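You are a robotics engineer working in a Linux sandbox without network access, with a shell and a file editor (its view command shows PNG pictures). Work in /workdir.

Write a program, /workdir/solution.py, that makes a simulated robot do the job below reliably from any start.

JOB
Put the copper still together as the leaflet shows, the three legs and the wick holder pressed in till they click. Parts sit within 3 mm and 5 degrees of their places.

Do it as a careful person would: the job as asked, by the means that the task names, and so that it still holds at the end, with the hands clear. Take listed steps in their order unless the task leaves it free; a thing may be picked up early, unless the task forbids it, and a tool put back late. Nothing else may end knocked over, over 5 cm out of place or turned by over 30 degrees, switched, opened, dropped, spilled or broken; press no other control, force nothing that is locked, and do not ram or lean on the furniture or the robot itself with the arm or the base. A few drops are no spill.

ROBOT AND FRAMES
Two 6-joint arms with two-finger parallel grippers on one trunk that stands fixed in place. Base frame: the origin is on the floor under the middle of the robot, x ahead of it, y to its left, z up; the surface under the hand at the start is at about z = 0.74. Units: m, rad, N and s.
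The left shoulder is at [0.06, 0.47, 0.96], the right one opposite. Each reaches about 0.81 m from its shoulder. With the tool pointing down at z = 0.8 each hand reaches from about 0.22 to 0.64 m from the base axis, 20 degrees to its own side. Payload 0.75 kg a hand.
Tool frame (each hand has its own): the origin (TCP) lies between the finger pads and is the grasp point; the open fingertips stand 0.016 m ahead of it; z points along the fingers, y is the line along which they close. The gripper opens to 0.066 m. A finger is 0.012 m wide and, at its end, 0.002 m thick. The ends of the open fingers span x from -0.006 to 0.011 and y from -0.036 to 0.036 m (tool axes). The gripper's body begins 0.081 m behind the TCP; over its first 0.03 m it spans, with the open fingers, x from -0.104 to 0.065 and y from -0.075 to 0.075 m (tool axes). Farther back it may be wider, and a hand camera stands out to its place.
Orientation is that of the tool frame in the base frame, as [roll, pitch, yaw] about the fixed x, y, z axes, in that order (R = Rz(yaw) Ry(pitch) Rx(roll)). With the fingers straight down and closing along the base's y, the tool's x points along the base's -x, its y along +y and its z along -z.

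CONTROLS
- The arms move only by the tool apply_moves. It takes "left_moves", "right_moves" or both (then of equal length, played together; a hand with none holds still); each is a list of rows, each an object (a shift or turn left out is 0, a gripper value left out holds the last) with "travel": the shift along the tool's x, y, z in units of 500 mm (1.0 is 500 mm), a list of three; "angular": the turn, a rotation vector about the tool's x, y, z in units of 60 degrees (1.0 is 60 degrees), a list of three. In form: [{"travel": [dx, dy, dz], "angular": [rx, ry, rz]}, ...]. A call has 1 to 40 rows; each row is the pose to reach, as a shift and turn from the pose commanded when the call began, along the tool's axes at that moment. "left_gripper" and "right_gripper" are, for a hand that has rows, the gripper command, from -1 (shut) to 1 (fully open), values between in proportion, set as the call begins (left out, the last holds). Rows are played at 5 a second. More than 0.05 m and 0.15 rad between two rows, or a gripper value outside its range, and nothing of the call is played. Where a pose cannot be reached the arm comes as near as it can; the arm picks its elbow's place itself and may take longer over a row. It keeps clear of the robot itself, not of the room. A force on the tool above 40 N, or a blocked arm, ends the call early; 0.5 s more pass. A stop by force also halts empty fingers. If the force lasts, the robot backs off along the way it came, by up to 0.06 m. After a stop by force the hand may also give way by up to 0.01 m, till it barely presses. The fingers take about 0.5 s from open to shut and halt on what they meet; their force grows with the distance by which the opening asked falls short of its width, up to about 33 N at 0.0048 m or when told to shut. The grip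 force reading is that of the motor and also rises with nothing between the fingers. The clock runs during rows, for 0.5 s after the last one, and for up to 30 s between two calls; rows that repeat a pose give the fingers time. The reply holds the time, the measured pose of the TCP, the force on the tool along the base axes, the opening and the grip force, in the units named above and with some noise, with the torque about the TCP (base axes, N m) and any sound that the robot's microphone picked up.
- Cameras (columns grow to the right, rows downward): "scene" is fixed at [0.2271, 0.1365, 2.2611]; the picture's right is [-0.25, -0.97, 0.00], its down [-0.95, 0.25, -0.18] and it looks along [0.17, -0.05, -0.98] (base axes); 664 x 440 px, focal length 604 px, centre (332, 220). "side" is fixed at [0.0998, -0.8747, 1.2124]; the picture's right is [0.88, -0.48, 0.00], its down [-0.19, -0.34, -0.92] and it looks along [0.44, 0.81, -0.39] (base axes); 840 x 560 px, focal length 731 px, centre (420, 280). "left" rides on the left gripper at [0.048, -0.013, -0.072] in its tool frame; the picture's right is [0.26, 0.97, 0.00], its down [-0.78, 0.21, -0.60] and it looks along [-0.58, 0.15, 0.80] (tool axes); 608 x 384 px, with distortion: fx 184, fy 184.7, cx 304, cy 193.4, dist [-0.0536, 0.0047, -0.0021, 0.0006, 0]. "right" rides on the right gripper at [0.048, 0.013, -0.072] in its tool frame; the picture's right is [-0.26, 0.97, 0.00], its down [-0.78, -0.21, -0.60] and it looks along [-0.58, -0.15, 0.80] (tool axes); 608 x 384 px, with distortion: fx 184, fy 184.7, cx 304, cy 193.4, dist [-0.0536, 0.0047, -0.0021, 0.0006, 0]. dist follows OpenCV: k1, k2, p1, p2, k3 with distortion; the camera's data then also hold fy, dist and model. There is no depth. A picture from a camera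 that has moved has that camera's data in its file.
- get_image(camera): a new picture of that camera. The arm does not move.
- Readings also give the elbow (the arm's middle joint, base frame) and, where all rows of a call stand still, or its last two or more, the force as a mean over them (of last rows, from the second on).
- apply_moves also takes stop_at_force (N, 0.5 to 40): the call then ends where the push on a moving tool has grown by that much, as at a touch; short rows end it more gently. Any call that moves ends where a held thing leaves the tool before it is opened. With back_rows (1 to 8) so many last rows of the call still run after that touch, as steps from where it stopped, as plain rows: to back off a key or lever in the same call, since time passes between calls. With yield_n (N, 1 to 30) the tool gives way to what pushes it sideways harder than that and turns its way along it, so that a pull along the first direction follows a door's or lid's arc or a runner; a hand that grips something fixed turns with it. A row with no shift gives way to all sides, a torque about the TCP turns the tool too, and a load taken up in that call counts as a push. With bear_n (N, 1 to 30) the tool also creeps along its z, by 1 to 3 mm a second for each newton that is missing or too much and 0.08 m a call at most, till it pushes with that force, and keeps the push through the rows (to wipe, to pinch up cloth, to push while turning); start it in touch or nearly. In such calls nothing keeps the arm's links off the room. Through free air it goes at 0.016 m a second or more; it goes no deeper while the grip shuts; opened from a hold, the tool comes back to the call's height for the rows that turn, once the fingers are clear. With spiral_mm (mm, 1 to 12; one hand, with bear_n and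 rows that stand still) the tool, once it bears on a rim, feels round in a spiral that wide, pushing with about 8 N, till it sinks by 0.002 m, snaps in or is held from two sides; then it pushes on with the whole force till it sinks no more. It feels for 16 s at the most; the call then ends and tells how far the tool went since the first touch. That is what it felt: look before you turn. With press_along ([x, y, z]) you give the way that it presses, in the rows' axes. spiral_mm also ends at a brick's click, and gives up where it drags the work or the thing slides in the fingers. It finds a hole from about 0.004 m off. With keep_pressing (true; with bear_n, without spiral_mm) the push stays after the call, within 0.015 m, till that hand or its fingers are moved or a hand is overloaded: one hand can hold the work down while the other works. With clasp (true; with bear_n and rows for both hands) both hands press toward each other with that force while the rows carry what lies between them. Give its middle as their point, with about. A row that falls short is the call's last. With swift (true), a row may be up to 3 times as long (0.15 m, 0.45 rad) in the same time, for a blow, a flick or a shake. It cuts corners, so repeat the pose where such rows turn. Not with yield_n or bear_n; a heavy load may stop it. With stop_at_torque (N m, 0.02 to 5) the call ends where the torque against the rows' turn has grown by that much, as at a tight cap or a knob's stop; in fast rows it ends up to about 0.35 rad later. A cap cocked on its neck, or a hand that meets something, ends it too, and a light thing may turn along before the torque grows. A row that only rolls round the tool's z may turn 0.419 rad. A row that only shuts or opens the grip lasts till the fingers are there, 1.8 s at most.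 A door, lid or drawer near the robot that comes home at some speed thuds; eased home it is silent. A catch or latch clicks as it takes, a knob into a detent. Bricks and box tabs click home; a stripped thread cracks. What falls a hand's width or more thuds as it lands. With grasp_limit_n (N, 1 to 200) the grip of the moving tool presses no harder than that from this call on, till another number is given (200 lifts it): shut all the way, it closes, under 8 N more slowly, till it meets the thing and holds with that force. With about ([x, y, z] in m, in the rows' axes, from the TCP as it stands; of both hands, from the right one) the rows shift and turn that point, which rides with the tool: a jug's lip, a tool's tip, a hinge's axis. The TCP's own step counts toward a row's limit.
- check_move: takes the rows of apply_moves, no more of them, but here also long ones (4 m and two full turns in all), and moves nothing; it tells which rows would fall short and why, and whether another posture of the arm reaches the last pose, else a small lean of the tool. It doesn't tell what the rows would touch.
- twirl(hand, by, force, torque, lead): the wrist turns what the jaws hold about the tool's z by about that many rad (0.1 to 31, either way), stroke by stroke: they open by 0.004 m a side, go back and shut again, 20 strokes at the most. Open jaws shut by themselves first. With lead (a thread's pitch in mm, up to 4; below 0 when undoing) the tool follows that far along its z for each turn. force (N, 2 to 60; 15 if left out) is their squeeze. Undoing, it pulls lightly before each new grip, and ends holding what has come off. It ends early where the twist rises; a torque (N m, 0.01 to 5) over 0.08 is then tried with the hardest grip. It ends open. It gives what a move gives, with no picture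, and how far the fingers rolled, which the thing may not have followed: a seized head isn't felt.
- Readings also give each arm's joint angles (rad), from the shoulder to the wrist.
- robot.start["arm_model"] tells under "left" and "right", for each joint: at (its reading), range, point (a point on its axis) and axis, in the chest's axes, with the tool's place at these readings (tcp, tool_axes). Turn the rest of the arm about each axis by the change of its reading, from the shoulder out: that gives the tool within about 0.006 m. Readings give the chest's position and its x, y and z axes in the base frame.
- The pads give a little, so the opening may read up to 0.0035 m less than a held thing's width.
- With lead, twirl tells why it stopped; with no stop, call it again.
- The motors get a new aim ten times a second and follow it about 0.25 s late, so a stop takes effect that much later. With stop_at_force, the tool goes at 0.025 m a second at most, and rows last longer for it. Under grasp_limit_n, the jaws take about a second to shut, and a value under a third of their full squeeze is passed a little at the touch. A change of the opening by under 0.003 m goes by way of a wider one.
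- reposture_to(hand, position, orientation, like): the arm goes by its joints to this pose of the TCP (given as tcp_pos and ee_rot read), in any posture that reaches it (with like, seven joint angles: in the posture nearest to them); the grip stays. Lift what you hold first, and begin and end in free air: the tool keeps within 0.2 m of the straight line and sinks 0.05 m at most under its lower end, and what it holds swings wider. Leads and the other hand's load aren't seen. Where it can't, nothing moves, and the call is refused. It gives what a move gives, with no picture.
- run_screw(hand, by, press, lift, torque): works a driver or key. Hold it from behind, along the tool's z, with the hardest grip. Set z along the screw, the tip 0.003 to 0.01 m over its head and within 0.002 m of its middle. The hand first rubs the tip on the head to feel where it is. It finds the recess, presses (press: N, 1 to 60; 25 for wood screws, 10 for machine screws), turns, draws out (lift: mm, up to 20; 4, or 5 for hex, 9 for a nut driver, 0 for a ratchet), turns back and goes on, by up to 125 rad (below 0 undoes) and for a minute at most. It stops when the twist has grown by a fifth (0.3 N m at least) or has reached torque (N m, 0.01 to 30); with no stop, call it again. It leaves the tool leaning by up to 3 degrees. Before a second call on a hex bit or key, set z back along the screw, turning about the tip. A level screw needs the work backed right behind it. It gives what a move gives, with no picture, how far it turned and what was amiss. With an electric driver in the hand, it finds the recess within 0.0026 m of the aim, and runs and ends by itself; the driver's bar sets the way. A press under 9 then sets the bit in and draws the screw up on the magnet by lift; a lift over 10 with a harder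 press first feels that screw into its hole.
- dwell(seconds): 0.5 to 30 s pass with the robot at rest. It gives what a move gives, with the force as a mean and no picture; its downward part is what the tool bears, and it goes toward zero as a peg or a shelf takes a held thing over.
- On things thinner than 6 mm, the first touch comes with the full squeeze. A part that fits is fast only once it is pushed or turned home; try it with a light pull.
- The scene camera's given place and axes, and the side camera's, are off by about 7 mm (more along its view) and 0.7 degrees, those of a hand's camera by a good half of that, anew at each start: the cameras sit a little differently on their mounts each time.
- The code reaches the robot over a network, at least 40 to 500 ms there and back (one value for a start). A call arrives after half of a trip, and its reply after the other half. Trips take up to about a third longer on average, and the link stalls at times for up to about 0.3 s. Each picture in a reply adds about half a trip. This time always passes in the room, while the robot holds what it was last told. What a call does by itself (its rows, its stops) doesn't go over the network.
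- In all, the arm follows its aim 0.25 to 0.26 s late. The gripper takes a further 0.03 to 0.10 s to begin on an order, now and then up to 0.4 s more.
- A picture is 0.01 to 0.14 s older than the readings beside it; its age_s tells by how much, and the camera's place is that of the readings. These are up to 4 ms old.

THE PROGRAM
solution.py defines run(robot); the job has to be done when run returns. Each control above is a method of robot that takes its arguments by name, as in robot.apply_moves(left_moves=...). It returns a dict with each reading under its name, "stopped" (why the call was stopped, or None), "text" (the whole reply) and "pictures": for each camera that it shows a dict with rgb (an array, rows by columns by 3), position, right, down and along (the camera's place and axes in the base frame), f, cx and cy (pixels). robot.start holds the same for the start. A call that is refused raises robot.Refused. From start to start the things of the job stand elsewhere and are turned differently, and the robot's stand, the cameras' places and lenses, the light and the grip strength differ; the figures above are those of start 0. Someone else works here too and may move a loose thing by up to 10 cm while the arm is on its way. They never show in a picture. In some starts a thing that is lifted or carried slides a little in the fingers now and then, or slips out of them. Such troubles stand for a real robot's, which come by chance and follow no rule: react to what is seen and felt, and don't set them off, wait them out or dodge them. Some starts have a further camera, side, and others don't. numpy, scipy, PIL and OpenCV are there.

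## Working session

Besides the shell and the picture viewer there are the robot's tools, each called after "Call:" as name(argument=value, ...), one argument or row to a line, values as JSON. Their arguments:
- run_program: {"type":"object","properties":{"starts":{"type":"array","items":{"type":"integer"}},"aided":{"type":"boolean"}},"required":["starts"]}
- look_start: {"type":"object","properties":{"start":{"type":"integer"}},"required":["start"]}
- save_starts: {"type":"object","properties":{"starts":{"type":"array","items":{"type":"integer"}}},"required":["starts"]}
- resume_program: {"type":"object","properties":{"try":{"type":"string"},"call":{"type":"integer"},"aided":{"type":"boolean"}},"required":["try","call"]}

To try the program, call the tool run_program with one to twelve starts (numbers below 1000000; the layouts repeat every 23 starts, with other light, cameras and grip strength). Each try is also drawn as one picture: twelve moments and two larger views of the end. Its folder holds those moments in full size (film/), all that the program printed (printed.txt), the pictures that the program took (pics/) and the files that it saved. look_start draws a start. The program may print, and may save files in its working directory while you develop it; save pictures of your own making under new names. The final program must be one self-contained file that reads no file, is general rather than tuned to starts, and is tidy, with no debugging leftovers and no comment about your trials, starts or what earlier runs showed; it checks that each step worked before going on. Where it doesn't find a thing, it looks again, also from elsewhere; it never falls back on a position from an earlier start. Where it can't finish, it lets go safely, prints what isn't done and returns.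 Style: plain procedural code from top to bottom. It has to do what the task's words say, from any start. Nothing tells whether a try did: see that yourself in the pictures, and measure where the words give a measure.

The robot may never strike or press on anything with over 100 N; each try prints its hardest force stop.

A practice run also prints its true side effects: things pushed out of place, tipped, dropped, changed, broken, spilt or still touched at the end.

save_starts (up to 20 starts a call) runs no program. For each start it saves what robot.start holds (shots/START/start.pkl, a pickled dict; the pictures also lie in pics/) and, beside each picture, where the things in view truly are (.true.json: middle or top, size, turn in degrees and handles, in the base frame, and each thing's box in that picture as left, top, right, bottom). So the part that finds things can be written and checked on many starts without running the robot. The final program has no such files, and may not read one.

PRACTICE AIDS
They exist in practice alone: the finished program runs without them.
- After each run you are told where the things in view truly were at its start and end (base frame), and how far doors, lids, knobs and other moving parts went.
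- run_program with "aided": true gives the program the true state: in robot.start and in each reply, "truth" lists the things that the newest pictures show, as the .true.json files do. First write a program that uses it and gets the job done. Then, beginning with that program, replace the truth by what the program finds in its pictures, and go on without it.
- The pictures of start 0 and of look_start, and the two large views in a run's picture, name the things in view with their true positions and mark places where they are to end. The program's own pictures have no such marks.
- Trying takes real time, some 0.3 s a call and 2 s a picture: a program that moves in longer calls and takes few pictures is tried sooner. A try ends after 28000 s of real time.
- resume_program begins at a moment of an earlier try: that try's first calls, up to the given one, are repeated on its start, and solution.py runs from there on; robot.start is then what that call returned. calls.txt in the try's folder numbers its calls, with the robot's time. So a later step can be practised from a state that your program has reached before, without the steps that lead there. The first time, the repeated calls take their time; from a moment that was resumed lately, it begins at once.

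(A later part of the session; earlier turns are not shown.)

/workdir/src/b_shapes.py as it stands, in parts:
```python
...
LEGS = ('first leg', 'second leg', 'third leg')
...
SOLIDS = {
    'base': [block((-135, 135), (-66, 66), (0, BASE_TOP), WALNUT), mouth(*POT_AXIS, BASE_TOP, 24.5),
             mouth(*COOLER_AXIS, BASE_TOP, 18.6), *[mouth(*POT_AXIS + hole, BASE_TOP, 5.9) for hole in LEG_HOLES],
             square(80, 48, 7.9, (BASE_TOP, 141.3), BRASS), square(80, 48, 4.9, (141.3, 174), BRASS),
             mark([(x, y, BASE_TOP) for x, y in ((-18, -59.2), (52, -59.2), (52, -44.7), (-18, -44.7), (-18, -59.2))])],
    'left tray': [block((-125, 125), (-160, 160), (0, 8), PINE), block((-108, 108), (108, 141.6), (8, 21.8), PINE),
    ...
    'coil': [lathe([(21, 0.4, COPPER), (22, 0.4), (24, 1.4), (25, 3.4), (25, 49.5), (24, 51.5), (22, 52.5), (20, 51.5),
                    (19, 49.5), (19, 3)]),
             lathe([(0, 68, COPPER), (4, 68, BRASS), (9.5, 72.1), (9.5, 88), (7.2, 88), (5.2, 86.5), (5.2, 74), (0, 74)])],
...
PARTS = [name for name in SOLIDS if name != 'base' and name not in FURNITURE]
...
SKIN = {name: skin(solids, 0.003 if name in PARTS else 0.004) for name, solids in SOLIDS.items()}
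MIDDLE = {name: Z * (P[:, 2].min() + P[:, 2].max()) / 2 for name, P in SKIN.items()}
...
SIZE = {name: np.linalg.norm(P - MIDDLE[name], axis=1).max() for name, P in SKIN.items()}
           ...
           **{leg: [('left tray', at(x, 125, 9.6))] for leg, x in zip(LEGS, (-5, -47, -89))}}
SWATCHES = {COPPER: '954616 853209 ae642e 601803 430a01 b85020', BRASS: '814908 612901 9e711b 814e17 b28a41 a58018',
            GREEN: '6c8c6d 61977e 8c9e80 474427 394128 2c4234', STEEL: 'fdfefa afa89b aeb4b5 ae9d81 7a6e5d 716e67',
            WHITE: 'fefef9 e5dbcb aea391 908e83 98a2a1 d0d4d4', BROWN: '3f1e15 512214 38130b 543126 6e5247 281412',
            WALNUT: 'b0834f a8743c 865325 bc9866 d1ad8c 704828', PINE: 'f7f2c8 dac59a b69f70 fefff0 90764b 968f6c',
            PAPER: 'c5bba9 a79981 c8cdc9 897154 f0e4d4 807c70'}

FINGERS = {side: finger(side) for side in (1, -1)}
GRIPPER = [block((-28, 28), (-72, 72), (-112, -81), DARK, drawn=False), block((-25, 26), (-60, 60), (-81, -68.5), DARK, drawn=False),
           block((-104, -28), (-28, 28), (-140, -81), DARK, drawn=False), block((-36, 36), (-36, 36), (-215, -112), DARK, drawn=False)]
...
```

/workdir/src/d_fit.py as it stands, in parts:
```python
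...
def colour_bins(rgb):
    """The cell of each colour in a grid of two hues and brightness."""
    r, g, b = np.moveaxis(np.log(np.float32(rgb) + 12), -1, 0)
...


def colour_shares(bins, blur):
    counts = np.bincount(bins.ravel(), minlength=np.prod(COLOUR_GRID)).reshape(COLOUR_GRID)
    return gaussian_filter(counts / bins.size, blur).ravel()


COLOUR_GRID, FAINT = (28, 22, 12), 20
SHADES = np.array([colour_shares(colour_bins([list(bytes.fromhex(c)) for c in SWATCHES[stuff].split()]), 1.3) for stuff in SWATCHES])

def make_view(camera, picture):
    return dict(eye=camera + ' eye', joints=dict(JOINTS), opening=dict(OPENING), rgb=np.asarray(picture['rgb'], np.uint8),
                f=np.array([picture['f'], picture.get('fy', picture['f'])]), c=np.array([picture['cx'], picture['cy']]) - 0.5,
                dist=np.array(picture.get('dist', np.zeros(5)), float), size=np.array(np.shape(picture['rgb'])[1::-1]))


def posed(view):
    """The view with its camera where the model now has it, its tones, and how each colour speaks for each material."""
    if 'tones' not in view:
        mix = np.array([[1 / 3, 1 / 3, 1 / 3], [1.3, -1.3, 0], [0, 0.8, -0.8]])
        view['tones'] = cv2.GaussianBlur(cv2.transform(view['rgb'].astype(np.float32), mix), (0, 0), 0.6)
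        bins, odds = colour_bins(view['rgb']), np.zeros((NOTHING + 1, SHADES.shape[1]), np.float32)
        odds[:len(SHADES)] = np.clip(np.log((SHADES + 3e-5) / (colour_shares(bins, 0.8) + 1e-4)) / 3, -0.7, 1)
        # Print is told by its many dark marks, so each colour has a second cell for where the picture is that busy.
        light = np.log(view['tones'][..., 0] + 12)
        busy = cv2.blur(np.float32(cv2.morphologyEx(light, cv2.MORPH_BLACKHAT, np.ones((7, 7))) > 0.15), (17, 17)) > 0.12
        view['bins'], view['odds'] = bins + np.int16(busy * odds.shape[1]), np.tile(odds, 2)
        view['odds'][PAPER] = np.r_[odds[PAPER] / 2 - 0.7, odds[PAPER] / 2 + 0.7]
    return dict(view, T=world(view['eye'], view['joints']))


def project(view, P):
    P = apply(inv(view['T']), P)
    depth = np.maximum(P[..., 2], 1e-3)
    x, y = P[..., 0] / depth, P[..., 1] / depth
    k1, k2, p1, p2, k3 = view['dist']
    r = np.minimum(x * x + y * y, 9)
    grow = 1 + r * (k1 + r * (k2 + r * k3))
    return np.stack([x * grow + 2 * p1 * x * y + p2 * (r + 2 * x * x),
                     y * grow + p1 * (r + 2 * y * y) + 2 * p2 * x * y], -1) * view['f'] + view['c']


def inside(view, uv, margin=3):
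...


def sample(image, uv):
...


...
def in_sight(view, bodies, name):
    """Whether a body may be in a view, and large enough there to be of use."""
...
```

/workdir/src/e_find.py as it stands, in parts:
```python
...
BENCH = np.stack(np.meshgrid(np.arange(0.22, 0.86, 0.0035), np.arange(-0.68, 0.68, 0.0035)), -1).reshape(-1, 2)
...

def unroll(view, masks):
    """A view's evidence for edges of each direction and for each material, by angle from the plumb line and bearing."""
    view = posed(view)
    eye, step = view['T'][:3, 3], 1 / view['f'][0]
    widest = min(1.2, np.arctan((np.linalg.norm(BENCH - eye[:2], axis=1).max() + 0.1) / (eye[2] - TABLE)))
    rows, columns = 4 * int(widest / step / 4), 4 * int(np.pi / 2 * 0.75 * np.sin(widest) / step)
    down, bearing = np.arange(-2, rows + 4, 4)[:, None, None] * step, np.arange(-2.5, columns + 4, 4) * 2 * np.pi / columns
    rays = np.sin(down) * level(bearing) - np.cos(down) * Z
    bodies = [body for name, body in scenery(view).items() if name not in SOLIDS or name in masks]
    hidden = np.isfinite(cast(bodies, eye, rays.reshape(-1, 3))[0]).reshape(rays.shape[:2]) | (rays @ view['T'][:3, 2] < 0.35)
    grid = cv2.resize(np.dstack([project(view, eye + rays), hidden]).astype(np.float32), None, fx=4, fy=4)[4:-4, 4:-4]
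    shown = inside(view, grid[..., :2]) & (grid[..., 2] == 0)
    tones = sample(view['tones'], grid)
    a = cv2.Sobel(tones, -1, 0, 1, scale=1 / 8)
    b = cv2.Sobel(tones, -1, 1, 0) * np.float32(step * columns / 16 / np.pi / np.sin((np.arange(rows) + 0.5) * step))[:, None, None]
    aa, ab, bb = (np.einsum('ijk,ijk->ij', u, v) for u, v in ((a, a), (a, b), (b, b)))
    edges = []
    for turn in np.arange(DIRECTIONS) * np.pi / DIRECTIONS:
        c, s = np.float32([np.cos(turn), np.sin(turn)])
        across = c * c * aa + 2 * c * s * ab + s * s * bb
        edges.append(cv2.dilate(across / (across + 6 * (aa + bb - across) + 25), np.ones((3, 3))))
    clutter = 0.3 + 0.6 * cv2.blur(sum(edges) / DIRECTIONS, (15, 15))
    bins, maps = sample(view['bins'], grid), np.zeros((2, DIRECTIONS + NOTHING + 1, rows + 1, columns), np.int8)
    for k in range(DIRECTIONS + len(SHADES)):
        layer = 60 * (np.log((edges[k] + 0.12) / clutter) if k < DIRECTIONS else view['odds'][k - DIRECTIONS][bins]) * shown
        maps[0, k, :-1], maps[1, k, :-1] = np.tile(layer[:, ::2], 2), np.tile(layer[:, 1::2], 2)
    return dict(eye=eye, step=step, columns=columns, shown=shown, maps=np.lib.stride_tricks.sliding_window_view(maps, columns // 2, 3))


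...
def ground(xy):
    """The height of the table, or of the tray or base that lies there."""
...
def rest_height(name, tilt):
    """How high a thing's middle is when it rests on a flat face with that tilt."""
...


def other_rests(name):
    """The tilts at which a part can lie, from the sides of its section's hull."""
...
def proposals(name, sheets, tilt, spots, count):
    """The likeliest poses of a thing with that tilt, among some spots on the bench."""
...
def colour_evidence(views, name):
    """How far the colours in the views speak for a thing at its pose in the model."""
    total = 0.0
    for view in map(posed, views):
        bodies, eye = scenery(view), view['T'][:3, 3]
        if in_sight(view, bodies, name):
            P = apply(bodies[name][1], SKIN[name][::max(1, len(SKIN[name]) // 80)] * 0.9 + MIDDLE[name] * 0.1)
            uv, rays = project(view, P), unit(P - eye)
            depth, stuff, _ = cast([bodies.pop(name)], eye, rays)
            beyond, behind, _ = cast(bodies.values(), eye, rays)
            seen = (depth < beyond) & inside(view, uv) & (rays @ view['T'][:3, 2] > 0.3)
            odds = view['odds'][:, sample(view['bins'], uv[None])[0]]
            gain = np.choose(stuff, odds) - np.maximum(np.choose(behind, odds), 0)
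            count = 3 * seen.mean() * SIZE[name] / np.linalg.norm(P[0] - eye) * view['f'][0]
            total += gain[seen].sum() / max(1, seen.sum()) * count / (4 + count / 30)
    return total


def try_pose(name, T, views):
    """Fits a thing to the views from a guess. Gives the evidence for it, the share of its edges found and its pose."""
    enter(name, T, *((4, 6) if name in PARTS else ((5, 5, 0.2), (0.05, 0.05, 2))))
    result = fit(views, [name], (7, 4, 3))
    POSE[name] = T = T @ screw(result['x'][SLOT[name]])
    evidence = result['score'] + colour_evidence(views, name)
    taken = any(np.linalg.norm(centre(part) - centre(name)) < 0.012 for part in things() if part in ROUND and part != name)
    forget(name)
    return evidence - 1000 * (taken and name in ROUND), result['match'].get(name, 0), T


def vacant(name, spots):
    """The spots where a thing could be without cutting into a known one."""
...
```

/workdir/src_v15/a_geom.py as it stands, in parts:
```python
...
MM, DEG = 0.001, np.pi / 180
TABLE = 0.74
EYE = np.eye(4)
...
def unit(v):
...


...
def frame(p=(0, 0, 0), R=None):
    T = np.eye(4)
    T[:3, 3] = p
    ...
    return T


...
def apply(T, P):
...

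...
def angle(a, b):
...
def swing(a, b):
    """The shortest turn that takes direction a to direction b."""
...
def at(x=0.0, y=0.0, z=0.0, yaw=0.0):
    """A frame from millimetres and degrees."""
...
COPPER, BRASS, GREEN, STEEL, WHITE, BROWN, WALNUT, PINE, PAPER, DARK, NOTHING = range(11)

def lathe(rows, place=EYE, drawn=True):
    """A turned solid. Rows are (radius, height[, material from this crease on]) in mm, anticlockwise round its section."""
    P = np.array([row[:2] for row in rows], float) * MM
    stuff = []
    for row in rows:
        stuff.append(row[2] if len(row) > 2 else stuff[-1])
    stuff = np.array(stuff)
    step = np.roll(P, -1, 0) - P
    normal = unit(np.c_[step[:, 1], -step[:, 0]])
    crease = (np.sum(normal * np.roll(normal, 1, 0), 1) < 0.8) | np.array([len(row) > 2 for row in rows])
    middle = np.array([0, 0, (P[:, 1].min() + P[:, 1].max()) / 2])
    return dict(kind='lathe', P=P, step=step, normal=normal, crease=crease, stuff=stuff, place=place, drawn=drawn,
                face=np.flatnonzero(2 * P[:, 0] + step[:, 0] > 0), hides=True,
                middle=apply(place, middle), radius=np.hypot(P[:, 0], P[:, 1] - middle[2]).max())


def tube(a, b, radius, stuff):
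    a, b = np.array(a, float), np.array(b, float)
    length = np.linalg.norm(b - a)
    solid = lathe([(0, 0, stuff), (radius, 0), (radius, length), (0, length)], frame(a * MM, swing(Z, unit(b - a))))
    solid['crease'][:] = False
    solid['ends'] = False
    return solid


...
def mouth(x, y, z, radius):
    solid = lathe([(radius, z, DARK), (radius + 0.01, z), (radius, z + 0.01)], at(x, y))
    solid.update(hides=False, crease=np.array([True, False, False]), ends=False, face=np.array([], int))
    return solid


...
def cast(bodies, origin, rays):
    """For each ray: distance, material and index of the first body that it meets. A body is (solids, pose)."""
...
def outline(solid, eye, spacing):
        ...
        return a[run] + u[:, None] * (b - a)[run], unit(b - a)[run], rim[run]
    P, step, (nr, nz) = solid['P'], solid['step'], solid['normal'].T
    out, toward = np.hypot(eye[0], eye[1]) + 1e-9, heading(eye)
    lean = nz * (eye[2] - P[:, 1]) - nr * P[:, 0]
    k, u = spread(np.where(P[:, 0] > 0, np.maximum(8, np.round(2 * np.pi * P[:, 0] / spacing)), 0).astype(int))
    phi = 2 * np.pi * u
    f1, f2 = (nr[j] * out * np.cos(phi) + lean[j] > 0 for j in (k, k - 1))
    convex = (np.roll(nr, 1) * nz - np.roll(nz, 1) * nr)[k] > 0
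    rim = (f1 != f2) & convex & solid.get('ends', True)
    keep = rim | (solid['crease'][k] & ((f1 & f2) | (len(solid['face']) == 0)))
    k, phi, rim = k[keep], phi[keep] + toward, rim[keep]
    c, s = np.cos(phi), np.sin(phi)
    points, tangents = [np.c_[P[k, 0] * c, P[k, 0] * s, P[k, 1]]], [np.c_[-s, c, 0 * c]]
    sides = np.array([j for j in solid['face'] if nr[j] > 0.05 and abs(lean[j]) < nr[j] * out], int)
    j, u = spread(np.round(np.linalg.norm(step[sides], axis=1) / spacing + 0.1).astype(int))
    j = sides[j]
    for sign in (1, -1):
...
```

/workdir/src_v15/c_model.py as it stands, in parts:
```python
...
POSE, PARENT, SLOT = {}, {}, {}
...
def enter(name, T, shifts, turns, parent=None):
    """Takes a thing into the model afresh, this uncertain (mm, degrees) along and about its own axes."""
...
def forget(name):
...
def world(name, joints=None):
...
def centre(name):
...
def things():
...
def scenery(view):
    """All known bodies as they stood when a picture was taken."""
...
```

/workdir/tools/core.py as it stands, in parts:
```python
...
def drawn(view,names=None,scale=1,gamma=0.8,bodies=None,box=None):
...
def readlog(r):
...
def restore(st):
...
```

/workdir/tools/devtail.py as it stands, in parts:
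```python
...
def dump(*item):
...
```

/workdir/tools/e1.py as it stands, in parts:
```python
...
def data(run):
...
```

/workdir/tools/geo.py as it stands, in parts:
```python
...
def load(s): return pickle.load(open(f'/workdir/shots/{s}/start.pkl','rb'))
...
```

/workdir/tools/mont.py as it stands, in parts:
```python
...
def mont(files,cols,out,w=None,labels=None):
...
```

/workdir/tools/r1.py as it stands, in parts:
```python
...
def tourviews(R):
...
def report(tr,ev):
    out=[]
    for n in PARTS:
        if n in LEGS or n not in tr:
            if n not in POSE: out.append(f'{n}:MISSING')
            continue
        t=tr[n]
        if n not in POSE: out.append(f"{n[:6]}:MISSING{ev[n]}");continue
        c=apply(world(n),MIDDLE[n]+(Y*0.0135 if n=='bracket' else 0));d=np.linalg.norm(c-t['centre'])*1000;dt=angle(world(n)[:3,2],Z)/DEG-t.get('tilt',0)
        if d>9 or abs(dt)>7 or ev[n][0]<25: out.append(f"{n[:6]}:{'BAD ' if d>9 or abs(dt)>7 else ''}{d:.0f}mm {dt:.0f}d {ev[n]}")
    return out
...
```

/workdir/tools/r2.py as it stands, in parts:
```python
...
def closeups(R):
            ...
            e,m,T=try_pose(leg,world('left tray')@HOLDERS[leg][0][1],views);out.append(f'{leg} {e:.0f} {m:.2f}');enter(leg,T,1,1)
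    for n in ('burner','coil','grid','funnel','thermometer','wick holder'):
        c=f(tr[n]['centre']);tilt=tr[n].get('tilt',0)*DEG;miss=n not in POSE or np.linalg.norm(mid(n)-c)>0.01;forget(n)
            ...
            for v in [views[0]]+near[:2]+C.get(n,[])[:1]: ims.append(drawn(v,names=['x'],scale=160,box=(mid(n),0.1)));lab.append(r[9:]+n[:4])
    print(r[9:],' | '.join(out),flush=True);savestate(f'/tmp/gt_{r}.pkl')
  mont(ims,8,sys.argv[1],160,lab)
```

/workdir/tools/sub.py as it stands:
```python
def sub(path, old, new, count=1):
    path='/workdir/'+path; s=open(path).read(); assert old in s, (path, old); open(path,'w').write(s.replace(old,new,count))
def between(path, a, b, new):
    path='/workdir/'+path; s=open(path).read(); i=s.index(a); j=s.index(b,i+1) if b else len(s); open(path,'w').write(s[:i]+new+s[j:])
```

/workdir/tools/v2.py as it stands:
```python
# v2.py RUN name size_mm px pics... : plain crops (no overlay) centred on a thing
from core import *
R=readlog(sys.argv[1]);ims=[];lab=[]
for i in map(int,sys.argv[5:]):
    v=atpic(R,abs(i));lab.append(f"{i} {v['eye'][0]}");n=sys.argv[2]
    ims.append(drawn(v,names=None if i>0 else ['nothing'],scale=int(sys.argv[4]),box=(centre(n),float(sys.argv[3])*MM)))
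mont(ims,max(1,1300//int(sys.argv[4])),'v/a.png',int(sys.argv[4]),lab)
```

View /workdir/v/a.png

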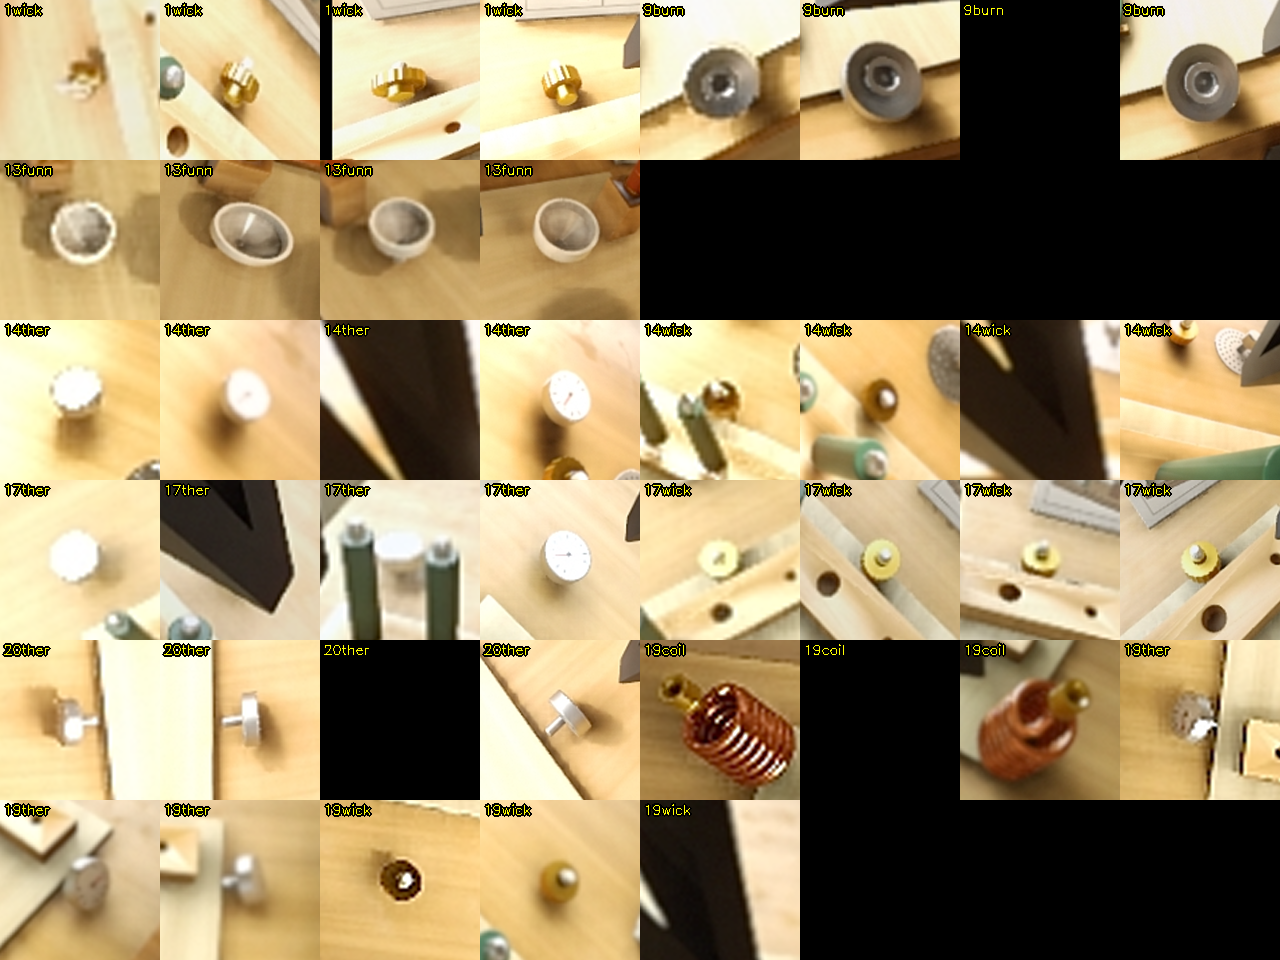

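```bash
cd /workdir; export OPENBLAS_NUM_THREADS=1; cat > tools/r3.py <<'E'
# collects labelled colours -> /tmp/col_RUN.pkl
from r2 import *
for r in sys.argv[1:]:
    R=readlog(r);views,tr=tourviews(R);restore(pickle.load(open(f'/tmp/gt_{r}.pkl','rb')));C=closeups(R);data=[]
    for view in views+sum(C.values(),[]):
        view=dict(view,T=world(view['eye'],view['joints']));bodies=scenery(view);eye=view['T'][:3,3]
        P=np.c_[BENCH[::13],np.full(len(BENCH[::13]),TABLE)];rays=unit(P-eye);uv=project(view,P)
        k=inside(view,uv)&(rays@view['T'][:3,2]>0.35);P,rays,uv=P[k],rays[k],uv[k]
        k=np.isinf(cast([b for n,b in bodies.items() if n not in SOLIDS or n=='leaflet'],eye,rays)[0])
        w=(np.abs(rays[k,2])**3/(rays[k]@view['T'][:3,2])**3)
        sm=cv2.GaussianBlur(view['rgb'],(0,0),0.6)
        item=dict(run=r,eye=view['eye'],bench=sample(sm,uv[k][None])[0],w=w,parts=[])
        for name in things():
            if not in_sight(view,bodies,name) or (name=='wick holder' and '14' in r[9:] and view['id']>16): continue
            P=apply(bodies[name][1],SKIN[name][::max(1,len(SKIN[name])//300)]*0.9+MIDDLE[name]*0.1);uv,rays=project(view,P),unit(P-eye)
            depth,stuff,which=cast(bodies.values(),eye,rays);seen=(which==list(bodies).index(name))&inside(view,uv)&(rays@view['T'][:3,2]>0.3)
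            if seen.sum()>20: item['parts'].append((name,stuff[seen],sample(sm,uv[seen][None])[0],SIZE[name]/np.linalg.norm(P[0]-eye)*view['f'][0]*seen.mean()))
        data.append(item)
    pickle.dump(data,open(f'/tmp/col_{r}.pkl','wb'))
E
(python3 tools/r3.py 017_start{0,1,7,9,10,12} &) ; python3 tools/r3.py 017_start{13,14,15,17,20} 016_start19; sleep 5
cat > tools/r4.py <<'E'
from core import *
D=[d for f in sorted(glob.glob('/tmp/col_*.pkl')) for d in pickle.load(open(f,'rb')) if len(d['bench'])>200]
runs=sorted({d['run'] for d in D});NAMES='COPPER BRASS GREEN STEEL WHITE BROWN WALNUT PINE PAPER'.split()
def shares(bins,blur,w=None):
    c=np.bincount(bins.ravel(),w,minlength=np.prod(COLOUR_GRID)).reshape(COLOUR_GRID).astype(float);return gaussian_filter(c/c.sum(),blur).ravel()
def norm(d,rgb,mode):
    if not mode: return rgb
    m=np.median(d['bench'],0)+12.;g=np.array([212,172,108.])/m;g=g**mode[0]*np.exp(np.log(g).mean()*(mode[1]-mode[0]))
    return np.maximum((rgb+12.)*g-12,-11)
def learn(train,mode,blur):
    S=[]
    for st in range(9):
        b=[colour_bins(norm(d,c[s==st],mode)) for d in train for n,s,c,_ in d['parts'] if (s==st).sum()>3]
        w=np.concatenate([np.full(len(x),1/max(len(x),30)) for x in b]);S.append(shares(np.concatenate(b),blur,w))
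    return np.array(S)
def test(label,mode,blur,fixed=None,bb=0.8):
    res={};fp={}
    for r in runs:
        S=fixed if fixed is not None else learn([d for d in D if d['run']!=r],mode,blur)
        for d in D:
            if d['run']!=r: continue
            bb_=colour_bins(norm(d,d['bench'],mode));odds=np.clip(np.log((S+3e-5)/(shares(bb_,bb,d['w'])+1e-4))/3,-0.7,1)
            for n,s,c,size in d['parts']: res.setdefault(n,{}).setdefault(r,[]).append(np.mean(odds[np.minimum(s,8),colour_bins(norm(d,c,mode))]))
            for st in range(6): fp.setdefault(st,[]).append(np.mean(odds[st,bb_]>0.2))
    print(label.ljust(12),' '.join(f"{n[:4]} {np.mean(v:=[np.mean(x) for x in res[n].values()]):.2f}/{np.min(v):.2f}" for n in ('burner','wick holder','second leg','grid','funnel','thermometer','bottle','pot','base')),'fp',np.round([100*np.mean(fp[s]) for s in fp],1))
if __name__=='__main__':
    test('swatch',None,0,SHADES)
    test('raw',None,0.8);test('norm11',(1,1),0.8);test('norm.5 1',(.5,1),0.8);test('norm.5.5',(.5,.5),0.8);test('norm0 1',(0,1),0.8);test('norm0 .5',(0,.5),0.8);test('.5.5 b.5',(.5,.5),0.8,bb=0.5)
E
python3 tools/r4.py
```

```text
Traceback (most recent call last):
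  File "/workdir/tools/r4.py", line 2, in <module>
    D=[d for f in sorted(glob.glob('/tmp/col_*.pkl')) for d in pickle.load(open(f,'rb')) if len(d['bench'])>200]
                                                                                                ~^^^^^^^^^
TypeError: tuple indices must be integers or slices, not str
```

```bash
cd /workdir; export OPENBLAS_NUM_THREADS=1; sed -i "s#/tmp/col_\*.pkl#/tmp/col_01[67]_start*.pkl#" tools/r4.py; python3 tools/r4.py
```

```text
swatch       burn 0.13/-0.13 wick 0.21/-0.10 seco 0.10/-0.16 grid 0.39/0.19 funn 0.38/-0.20 ther 0.17/-0.22 bott 0.66/0.51 pot 0.41/0.30 base -0.02/-0.14 fp [4.8 2.3 1.6 6.8 6.3 1. ]
raw          burn 0.30/0.07 wick 0.27/-0.03 seco 0.46/0.22 grid 0.48/0.33 funn 0.58/0.30 ther 0.41/0.05 bott 0.77/0.65 pot 0.56/0.44 base 0.13/0.02 fp [ 4.9  4.   2.9 12.2 11.5  1.5]
norm11       burn 0.15/0.03 wick 0.24/-0.02 seco 0.39/0.18 grid 0.25/0.11 funn 0.46/0.30 ther 0.12/0.02 bott 0.70/0.44 pot 0.47/0.36 base 0.09/-0.02 fp [4.5 4.  2.5 9.2 7.7 1.5]
norm.5 1     burn 0.25/0.05 wick 0.25/-0.05 seco 0.44/0.17 grid 0.41/0.30 funn 0.63/0.47 ther 0.27/0.05 bott 0.75/0.56 pot 0.51/0.40 base 0.14/0.04 fp [ 4.7  4.   2.6 10.3  9.   1.4]
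norm.5.5     burn 0.28/0.10 wick 0.28/0.00 seco 0.48/0.27 grid 0.43/0.34 funn 0.62/0.43 ther 0.30/0.08 bott 0.76/0.55 pot 0.54/0.43 base 0.15/0.05 fp [ 4.8  4.1  2.8 11.2  9.4  1.4]
norm0 1      burn 0.24/-0.01 wick 0.22/-0.13 seco 0.41/0.09 grid 0.40/0.19 funn 0.58/0.29 ther 0.31/0.01 bott 0.76/0.60 pot 0.52/0.39 base 0.10/0.02 fp [ 4.8  4.   2.5  9.9 10.   1.5]
norm0 .5     burn 0.29/0.07 wick 0.27/-0.05 seco 0.46/0.18 grid 0.45/0.27 funn 0.61/0.31 ther 0.38/0.04 bott 0.77/0.62 pot 0.56/0.46 base 0.14/0.05 fp [ 4.9  4.1  2.8 11.2 10.8  1.5]
.5.5 b.5     burn 0.25/0.04 wick 0.32/0.08 seco 0.52/0.32 grid 0.36/0.20 funn 0.61/0.39 ther 0.22/0.07 bott 0.73/0.52 pot 0.51/0.39 base 0.09/0.00 fp [4.4 3.4 2.7 8.2 6.8 1.4]
```

```bash
cd /workdir; export OPENBLAS_NUM_THREADS=1; cat > tools/r5.py <<'E'
from r4 import *
def feat(c):
    r,g,b=np.log(np.float32(c)+12).T;return np.c_[np.arcsinh(2.4*(r-g))/0.12,np.arcsinh(2.1*(g-b))/0.15,g/0.3]
rng=np.random.default_rng(0);SW={}
for st in range(9):
    per={}
    for d in D:
        for n,s,c,_ in d['parts']:
            if (s==st).sum()>3: per.setdefault(n if n not in LEGS else 'leg',[]).append(c[s==st][rng.integers((s==st).sum(),size=min(30,(s==st).sum()))])
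    wt={'wick holder':4 if st==1 else .2,'leg':1.5 if st==2 else .2}
    c=np.vstack([(a:=np.vstack(v))[rng.integers(len(a),size=int(wt.get(n,1)*min(3000,len(a))))] for n,v in per.items()])
    F=np.float32(feat(c));K=12
    _,lab,cen=cv2.kmeans(F,K,None,(3,50,0.01),4,cv2.KMEANS_PP_CENTERS);lab=lab.ravel()
    cols=[np.median(c[lab==k],0).astype(int) for k in np.argsort(-np.bincount(lab)) if (lab==k).mean()>0.025]
    SW[st]=' '.join(bytes(x.tolist()).hex() for x in cols);print(f"{NAMES[st]}: '{SW[st]}',")
for blur in (1.0,1.2):
    test(f'km {blur}',None,0,np.array([colour_shares(colour_bins([list(bytes.fromhex(c)) for c in SW[st].split()]),blur) for st in SW]))
pickle.dump(SW,open('/tmp/sw.pkl','wb'))
E
python3 tools/r5.py; python3 tools/v2.py 016_start5 coil 110 320 252 -252 262 -262 263 -263 268 -268
```

```text
COPPER: '78310d a24f1a 7f2b06 5c1b05 ac470d aa5e2a 6e3415 ab6c41 4c0d02 cf996e 2e0601',
BRASS: '6c3e0f 5f2904 925c0d 804306 9e7220 7f5729 491602 bd9847 bc9f6f f2ebc1 2d1304 2a0801',
GREEN: '568564 71936f 37371f 827b5e 373017 6c5c37 433415 546143 9eaf9c 2b3e29 292f1c',
STEEL: 'f8f8f3 cdc5b7 bba882 ae956a c9b99d 988d7a b28f5a 7d6e57 97703d 8b8e89 636052 605139',
WHITE: 'fdfefb f2ece0 d0c5ad b4a283 87816d 937c5d a8a99c 4f4939 70583c 575548',
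BROWN: '351209 421d11 6a2f1d 2a120b 56351e 4f2a11 3a2114 6a3a29 3d1909 37271a 644436',
WALNUT: 'b3793a 955c26 ce9352 6c3d17 ac8052 7d532b b58f6a c2a78e e9e1d8 48210a',
PINE: 'e0c797 ad9a6b fcf6ca a58957 c6b998 fdfdea 745d34 b68c4e 735227 75613e 5d3815',
PAPER: 'a1957d cbb7a0 c8c2af b39d7e 776b58 8a7557 7c5e3e 4e402c 46301c 5a2e15',
km 1.0       burn 0.28/0.09 wick 0.29/0.04 seco 0.39/0.14 grid 0.39/0.22 funn 0.60/0.39 ther 0.29/0.04 bott 0.77/0.67 pot 0.51/0.42 base 0.10/-0.00 fp [ 5.   3.7  2.5 10.8 11.   2.1]
km 1.2       burn 0.21/0.03 wick 0.27/0.01 seco 0.36/0.13 grid 0.32/0.14 funn 0.54/0.33 ther 0.20/-0.02 bott 0.77/0.67 pot 0.48/0.40 base 0.04/-0.03 fp [5.  3.4 2.3 8.5 8.7 2.2]
```

View /workdir/v/a.png

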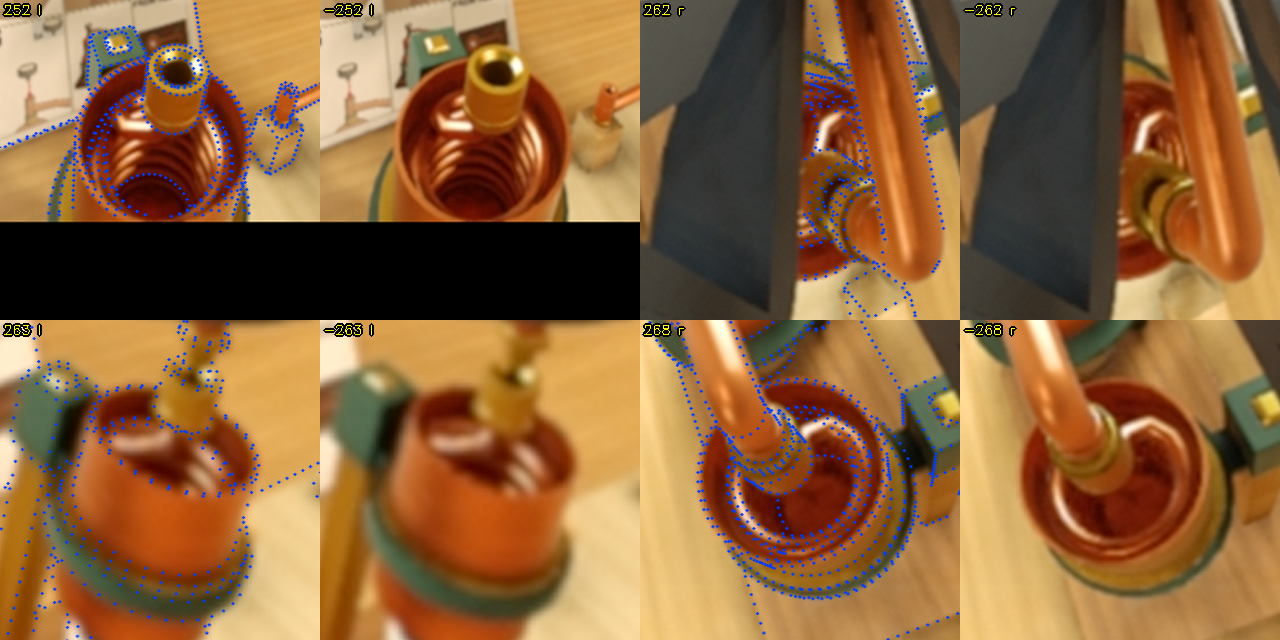

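```bash
cd /workdir/tools; export OPENBLAS_NUM_THREADS=1; python3 - <<'E'
from sub import *
import pickle
SW=pickle.load(open('/tmp/sw.pkl','rb'));N='COPPER BRASS GREEN STEEL WHITE BROWN WALNUT PINE PAPER'.split()
between('src/b_shapes.py',"SWATCHES = {","\nFINGERS = ","SWATCHES = {"+",\n            ".join(f"{N[k]}: '{SW[k]}'" for k in SW)+"}\n")
sub('src/a_geom.py','''def lathe(rows, place=EYE, drawn=True):
    """A turned solid. Rows are (radius, height[, material from this crease on]) in mm, anticlockwise round its section."""''',
'''def lathe(rows, place=EYE, plain=0):
    """A turned solid. Rows are (radius, height[, material from this crease on]) in mm, anticlockwise round its section.
    Within the radius plain, its creases and rims don't show."""''')
sub('src/a_geom.py',"""    return dict(kind='lathe', P=P, step=step, normal=normal, crease=crease, stuff=stuff, place=place, drawn=drawn,
                face=np.flatnonzero(2 * P[:, 0] + step[:, 0] > 0), hides=True,""","""    return dict(kind='lathe', P=P, step=step, normal=normal, stuff=stuff, place=place, drawn=True, hides=True,
                rim=P[:, 0] > plain * MM, crease=crease & (P[:, 0] > plain * MM), face=np.flatnonzero(2 * P[:, 0] + step[:, 0] > 0),""")
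sub('src/a_geom.py',"""    solid = lathe([(0, 0, stuff), (radius, 0), (radius, length), (0, length)], frame(a * MM, swing(Z, unit(b - a))))
    solid['crease'][:] = False
    solid['ends'] = False
    return solid
""","""    return lathe([(0, 0, stuff), (radius, 0), (radius, length), (0, length)], frame(a * MM, swing(Z, unit(b - a))), np.inf)
""")
sub('src/a_geom.py',"""(radius, z + 0.01)], at(x, y))
    solid.update(hides=False, crease=np.array([True, False, False]), ends=False, face=np.array([], int))""","""(radius, z + 0.01)], at(x, y), np.inf)
    solid.update(hides=False, crease=np.array([True, False, False]), face=np.array([], int))""")
sub('src/a_geom.py',"solid.get('ends', True)","solid['rim'][k]")
sub('src/b_shapes.py',"(19, 49.5), (19, 3)]),","(19, 49.5), (19, 3)], plain=23),")
between('src/d_fit.py',"def colour_shares","def make_view",'''def colour_shares(bins, blur, weights=None):
    counts = np.bincount(bins.ravel(), weights, np.prod(COLOUR_GRID)).reshape(COLOUR_GRID)
    return gaussian_filter(counts / (counts.sum() + 1e-9), blur).ravel()


COLOUR_GRID, FAINT = (28, 22, 12), 20
SHADES = np.array([colour_shares(colour_bins([list(bytes.fromhex(c)) for c in SWATCHES[stuff].split()]), 1) for stuff in SWATCHES])


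''')
between('src/d_fit.py',"def posed(view)","def project",'''def posed(view):
    """The view with its tones, and its camera where the model now has it."""
    if 'tones' not in view:
        mix = np.array([[1 / 3, 1 / 3, 1 / 3], [1.3, -1.3, 0], [0, 0.8, -0.8]])
        view['tones'] = cv2.GaussianBlur(cv2.transform(view['rgb'].astype(np.float32), mix), (0, 0), 0.6)
    return dict(view, T=world(view['eye'], view['joints']))


''')
sub('src/e_find.py','''def unroll(view, masks):''','''def tinted(view):
    """Like posed, and with how each colour speaks for each material rather than for the bench."""
    shown = posed(view)
    if 'bins' not in view:
        bins, eye = colour_bins(cv2.GaussianBlur(view['rgb'], (0, 0), 0.6)), shown['T'][:3, 3]
        P = np.insert(BENCH[::13], 2, TABLE, 1)
        uv, rays = project(shown, P), unit(P - eye)
        ahead = rays @ shown['T'][:3, 2]
        free = np.isinf(cast([body for name, body in scenery(view).items() if name not in SOLIDS or name == 'leaflet'], eye, rays)[0])
        area = (free & inside(shown, uv) & (ahead > 0.35)) * np.abs(rays[:, 2] / np.maximum(ahead, 0.35)) ** 3
        odds = np.zeros((NOTHING + 1, SHADES.shape[1]), np.float32)
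        odds[:len(SHADES)] = np.clip(np.log((SHADES + 3e-5) / (colour_shares(sample(bins, uv[None]), 0.8, area) + 1e-4)) / 3, -0.7, 1)
        # Print is told by its many dark marks, so each colour has a second cell for where the picture is that busy.
        light = np.log(view['tones'][..., 0] + 12)
        busy = cv2.blur(np.float32(cv2.morphologyEx(light, cv2.MORPH_BLACKHAT, np.ones((7, 7))) > 0.15), (17, 17)) > 0.12
        view['bins'], view['odds'] = bins + np.int16(busy * odds.shape[1]), np.tile(odds, 2)
        view['odds'][PAPER] = np.r_[odds[PAPER] / 2 - 0.7, odds[PAPER] / 2 + 0.7]
    return posed(view)


def unroll(view, masks):''')
sub('src/e_find.py',"""    view = posed(view)
    eye, step""","""    view = tinted(view)
    eye, step""")
sub('src/e_find.py',"for view in map(posed, views):\n        bodies, eye","for view in map(tinted, views):\n        bodies, eye")
sub('src/e_find.py',"enter(name, T, *((4, 6) if name in PARTS","enter(name, T, *((4, 8) if name in PARTS")
s=open('/workdir/tools/r1.py').read()
s=s.replace("    out=[]\n    for n in PARTS:","""    out=[];ns=[n for n in ('ring','pot','column','onion head','bottle','bracket','cooling pot','pipe','grid') if n in POSE and n in tr]
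    A=np.array([tr[n]['centre'] for n in ns]);B=np.array([apply(world(n),MIDDLE[n]+(Y*0.0135 if n=='bracket' else 0)) for n in ns]);ok=np.linalg.norm(A-B,axis=1)<0.025;A,B=A[ok],B[ok]
    def f(p):
        w=1/(np.linalg.norm(A-p,axis=1)+0.05)**2;return np.array(p)+w@(B-A)/w.sum()
    for n in PARTS:""").replace("c-t['centre']","c-f(t['centre'])").replace("if n not in POSE: out.append(f'{n}:MISSING')","if n not in POSE or ev[n][0]<25: out.append(f'{n[:7]}:{ev[n]}')")
open('/workdir/tools/r1.py','w').write(s)
E
cd ..; (python3 tools/r1.py 017_start{0,1,7,9,10,12} > /tmp/a.txt 2>&1 &) ; python3 tools/r1.py 017_start{13,14,15,17,20} 016_start19 > /tmp/b.txt 2>&1; sleep 20; cat /tmp/a.txt /tmp/b.txt; python3 tools/f1.py v/a.png 017_start{0,1,7,9,10,12,13,14,15,17,20} | tr -d "'" | cut -c1-100
```

```text
017_start0 50s [] []
017_start1 51s [] ['wick h:MISSING(3, 0.24)']
017_start7 43s [] ['wick h:1mm -5d (21, 0.37)']
017_start9 41s [] []
017_start10 41s [] ['thermo:1mm 2d (22, 0.53)']
017_start12 37s [] []
017_start13 58s [] []
017_start14 65s [] ['wick h:MISSING(11, 0.36)', 'thermo:MISSING(14, 0.39)']
017_start15 37s [] ['pipe:BAD 0mm 7d (114, 0.5)']
017_start17 41s [] ['wick h:MISSING(0, 0)', 'thermo:MISSING(15, 0.53)']
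017_start20 39s [] ['thermo:MISSING(12, 0.46)']
016_start19 68s [] ['wick h:3mm 3d (21, 0.42)', 'coil:MISSING(27, 0.2)', 'thermo:1mm 1d (20, 0.4)']
017_start0 [ 16 0.64,  33 0.70,  14 0.61,  20 0.75] [15, 18, 19] leaflet [679.  72.] -84
017_start1 [ 12 0.54,  30 0.72,  12 0.60,  14 0.66] [8, 10, 5] leaflet [682.  96.] -96
017_start7 [ 16 0.63,  32 0.71,  14 0.69,  17 0.68] [5, 9, 4] leaflet [659. -69.] -89
017_start9 [ 18 0.65,  37 0.69,  13 0.58,  19 0.69] [5, 2, 8] leaflet [689.  61.] -95
017_start10 [ 20 0.72,  33 0.74,  15 0.64,  18 0.73] [13, 22, 15] leaflet [629.  47.] -86
017_start12 [ 20 0.72,  29 0.66,  13 0.57,  15 0.58] [10, 9, 11] leaflet [691.   8.] -87
017_start13 [ 17 0.68,  27 0.72,  16 0.64,  11 0.65] [9, 12, 5] leaflet [731.  48.] -99
017_start14 [ 15 0.62,  36 0.74,   9 0.49,  14 0.66] [14, 17, 22] leaflet [677.   8.] -90
017_start15 [ 21 0.73,  37 0.73,  10 0.55,  16 0.61] [11, 14, 10] leaflet [677.   9.] -91
017_start17 [ 18 0.69,  31 0.67,  15 0.65,   9 0.54] [6, 6, 1] leaflet [684. 212.] -93
017_start20 [ 19 0.72,  30 0.73,  16 0.66,  18 0.78] [13, 11, 13] leaflet [701. 134.] -92
```

```bash
cd /workdir; export OPENBLAS_NUM_THREADS=1; cat > tools/r6.py <<'E'
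from r2 import *
for a in sys.argv[1:]:
    r,n=a.split(':');n={'w':'wick holder','t':'thermometer','c':'coil'}[n];R=readlog(r);views,tr=tourviews(R);restore(pickle.load(open(f'/tmp/gt_{r}.pkl','rb')));G=world(n);c=centre(n)
    sheets=[unroll(v,('leaflet',)) for v in views];e,m,_=try_pose(n,G,views);print(a,'true',round(e),round(m,2),'tilt',round(angle(G[:3,2],Z)/DEG));spots=vacant(n,BENCH)
    for tilt in [0,.28]+other_rests(n):
        print('  ',round(tilt/DEG),[(round(s),round(1000*np.linalg.norm(apply(T,MIDDLE[n])-c)),round((t:=try_pose(n,T,views))[0]),round(t[1],2)) for s,T in proposals(n,sheets,tilt,spots,4)])
E
(python3 tools/r6.py 017_start1:w 017_start14:w 016_start19:c > /tmp/a.txt &); python3 tools/r6.py 017_start17:w 017_start20:t 017_start14:t; sleep 5; cat /tmp/a.txt
```

```text
017_start17:w true 15 0.46 tilt 0Traceback (most recent call last):
  File "/workdir/tools/r6.py", line 6, in <module>
    print('  ',round(tilt/DEG),[(round(s),round(1000*np.linalg.norm(apply(T,MIDDLE[n])-c)),round((t:=try_pose(n,T,views))[0]),round(t[1],2)) for s,T in proposals(n,sheets,tilt,spots,4)])
                                                                                           ~~~~~^^^^^^^^^^^^^^^^^^^^^^^^^^^^^
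OverflowError: cannot convert float infinity to integer
```

```bash
cd /workdir; export OPENBLAS_NUM_THREADS=1; sed -i 's/round((t:=try_pose(n,T,views))\[0\])/round(max(-99,(t:=try_pose(n,T,views))[0]))/' tools/r6.py; (python3 tools/r6.py 017_start1:w 017_start14:w 016_start19:c > /tmp/a.txt &); python3 tools/r6.py 017_start17:w 017_start20:t 017_start14:t; sleep 8; cat /tmp/a.txt
```

```text
017_start17:w true 15 0.46 tilt 0
   0 [(8, 757, -99, 0), (4, 1, 14, 0.46), (1, 281, -5, 0.15), (1, 777, -4, 0.16)]
   16 [(9, 757, -99, 0), (6, 654, -10, 0.22), (5, 10, 10, 0.46), (2, 774, -5, 0.02)]
   130 [(14, 765, -99, 0), (11, 744, -1, 0.31), (8, 281, -6, 0.13), (6, 770, -8, 0.15)]
   51 [(13, 760, -99, 0), (5, 770, -15, 0.09), (3, 281, -6, 0.18), (3, 738, -3, 0.2)]
   90 [(12, 763, -99, 0), (7, 741, -1, 0.24), (6, 281, -4, 0.18), (4, 249, -4, 0.17)]
017_start20:t true 12 0.45 tilt 90
   0 [(3, 243, -13, 0.24), (2, 225, -10, 0.31), (2, 449, -3, 0.18), (1, 432, -4, 0.16)]
   16 [(3, 513, -16, 0.15), (3, 228, -8, 0.29), (2, 449, -4, 0.14), (2, 251, -14, 0.22)]
   48 [(8, 417, -2, 0.21), (5, 452, -4, 0.14), (5, 513, -14, 0.11), (4, 9, -12, 0.19)]
   180 [(3, 417, -3, 0.19), (3, 459, -6, 0.15), (2, 434, -5, 0.15), (1, 531, -4, 0.14)]
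   90 [(11, 420, -2, 0.2), (8, 409, 0, 0.33), (7, 113, -12, 0.18), (7, 517, -9, 0.16)]
017_start14:t true 15 0.39 tilt 2
   0 [(17, 3, 14, 0.39), (7, 175, -3, 0.17), (5, 432, -18, 0.16), (4, 111, -15, 0.19)]
   16 [(18, 2, 12, 0.38), (11, 430, -18, 0.14), (9, 175, 0, 0.22), (7, 113, -13, 0.18)]
   48 [(16, 424, -7, 0.21), (14, 7, 0, 0.24), (7, 180, -5, 0.13), (6, 444, -19, 0.16)]
   180 [(14, 426, -16, 0.15), (6, 10, -6, 0.27), (3, 379, -22, 0.12), (3, 18, -14, 0.21)]
   90 [(13, 298, -18, 0.14), (12, 107, -16, 0.18), (12, 428, -18, 0.14), (8, 317, -9, 0.23)]
017_start1:w true 18 0.39 tilt 89
   0 [(19, 8, 1, 0.24), (7, 628, -2, 0.32), (0, 462, -19, 0.1), (0, 469, -17, 0.1)]
   16 [(19, 5, 8, 0.29), (5, 628, -4, 0.28), (1, 271, -8, 0.08), (0, 283, -7, 0.21)]
   130 [(26, 3, 12, 0.31), (6, 725, 3, 0.41), (6, 271, -8, 0.15), (3, 286, -9, 0.17)]
   51 [(25, 5, 0, 0.26), (2, 278, -13, 0.11), (0, 631, -9, 0.2), (0, 731, -1, 0.32)]
   90 [(22, 5, 3, 0.24), (8, 267, -7, 0.18), (8, 283, -9, 0.17), (6, 243, -7, 0.19)]
017_start14:w true 11 0.36 tilt 6
   0 [(14, 2, 11, 0.36), (6, 621, 0, 0.61), (0, 608, -20, 0.2), (0, 359, -18, 0.09)]
   16 [(14, 3, 8, 0.33), (8, 617, 0, 0.66), (4, 824, -20, 0.11), (3, 423, -10, 0.2)]
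   130 [(13, 622, -99, 0), (11, 2, 7, 0.32), (11, 795, -12, 0.2), (10, 379, -10, 0.26)]
   51 [(13, 3, -2, 0.23), (8, 618, -1, 0.03), (5, 436, 0, 0.43), (2, 417, 0, 0.36)]
   90 [(18, 5, -2, 0.23), (7, 623, -1, 0.02), (7, 617, -6, 0.17), (6, 402, -8, 0.16)]
016_start19:c true 51 0.56 tilt 20
   0 [(19, 7, 25, 0.33), (10, 727, -19, 0.13), (3, 663, -35, 0.17), (3, 667, -25, 0.17)]
   16 [(30, 3, 50, 0.56), (13, 19, 7, 0.22), (10, 723, -21, 0.12), (9, 659, -39, 0.13)]
   90 [(23, 227, -46, 0.09), (20, 707, -19, 0.12), (20, 667, -20, 0.14), (19, 28, 1, 0.2)]
   112 [(23, 717, -8, 0.18), (21, 675, -19, 0.11), (21, 227, -44, 0.09), (20, 204, -42, 0.12)]
```

```bash
cd /workdir; export OPENBLAS_NUM_THREADS=1; cat > tools/r7.py <<'E'
from r2 import *
r,n='017_start20','thermometer';R=readlog(r);views,tr=tourviews(R);restore(pickle.load(open(f'/tmp/gt_{r}.pkl','rb')));G=world(n);c=centre(n);print(c,ground(c[:2]),rest_height(n,np.pi/2))
forget(n);sheets=[unroll(v,('leaflet',)) for v in views];spots=vacant(n,BENCH)
near=spots[np.linalg.norm(spots-c[:2],axis=1)<0.006]
print(len(near),[round(proposals(n,[s],np.pi/2,near,1)[0][0],1) for s in sheets],proposals(n,sheets,np.pi/2,near,1)[0][0])
ims=[];lab=[]
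for s,T in proposals(n,sheets,np.pi/2,spots,4)+[(0,G)]:
    enter(n,T,1,1);p=centre(n);print(round(s),p)
    for v in [views[0]]+sorted(views[1:],key=lambda v:np.linalg.norm(posed(v)['T'][:3,3]-p)+0.2*angle(p-posed(v)['T'][:3,3],posed(v)['T'][:3,2]))[:6]: ims.append(drawn(v,names=[n],scale=160,box=(p,0.1)));lab.append(str(v['id']))
mont(ims,7,'v/a.png',160,lab)
E
python3 tools/r7.py
```

```text
[0.38 0.29 0.76] 0.74 0.014927770900082953
9 [4.0, 1.2, 2.6, 0.0, 0.0, 0.0, 2.0, 0.0, 1.4, 0.0, 0.0, 0.0, 0.0, 0.0, 0.0] 4.512421131134033
11 [0.78 0.42 0.75]
8 [0.77 0.39 0.75]
7 [0.36 0.18 0.75]
7 [ 0.37 -0.23  0.76]
0 [0.38 0.29 0.76]
```

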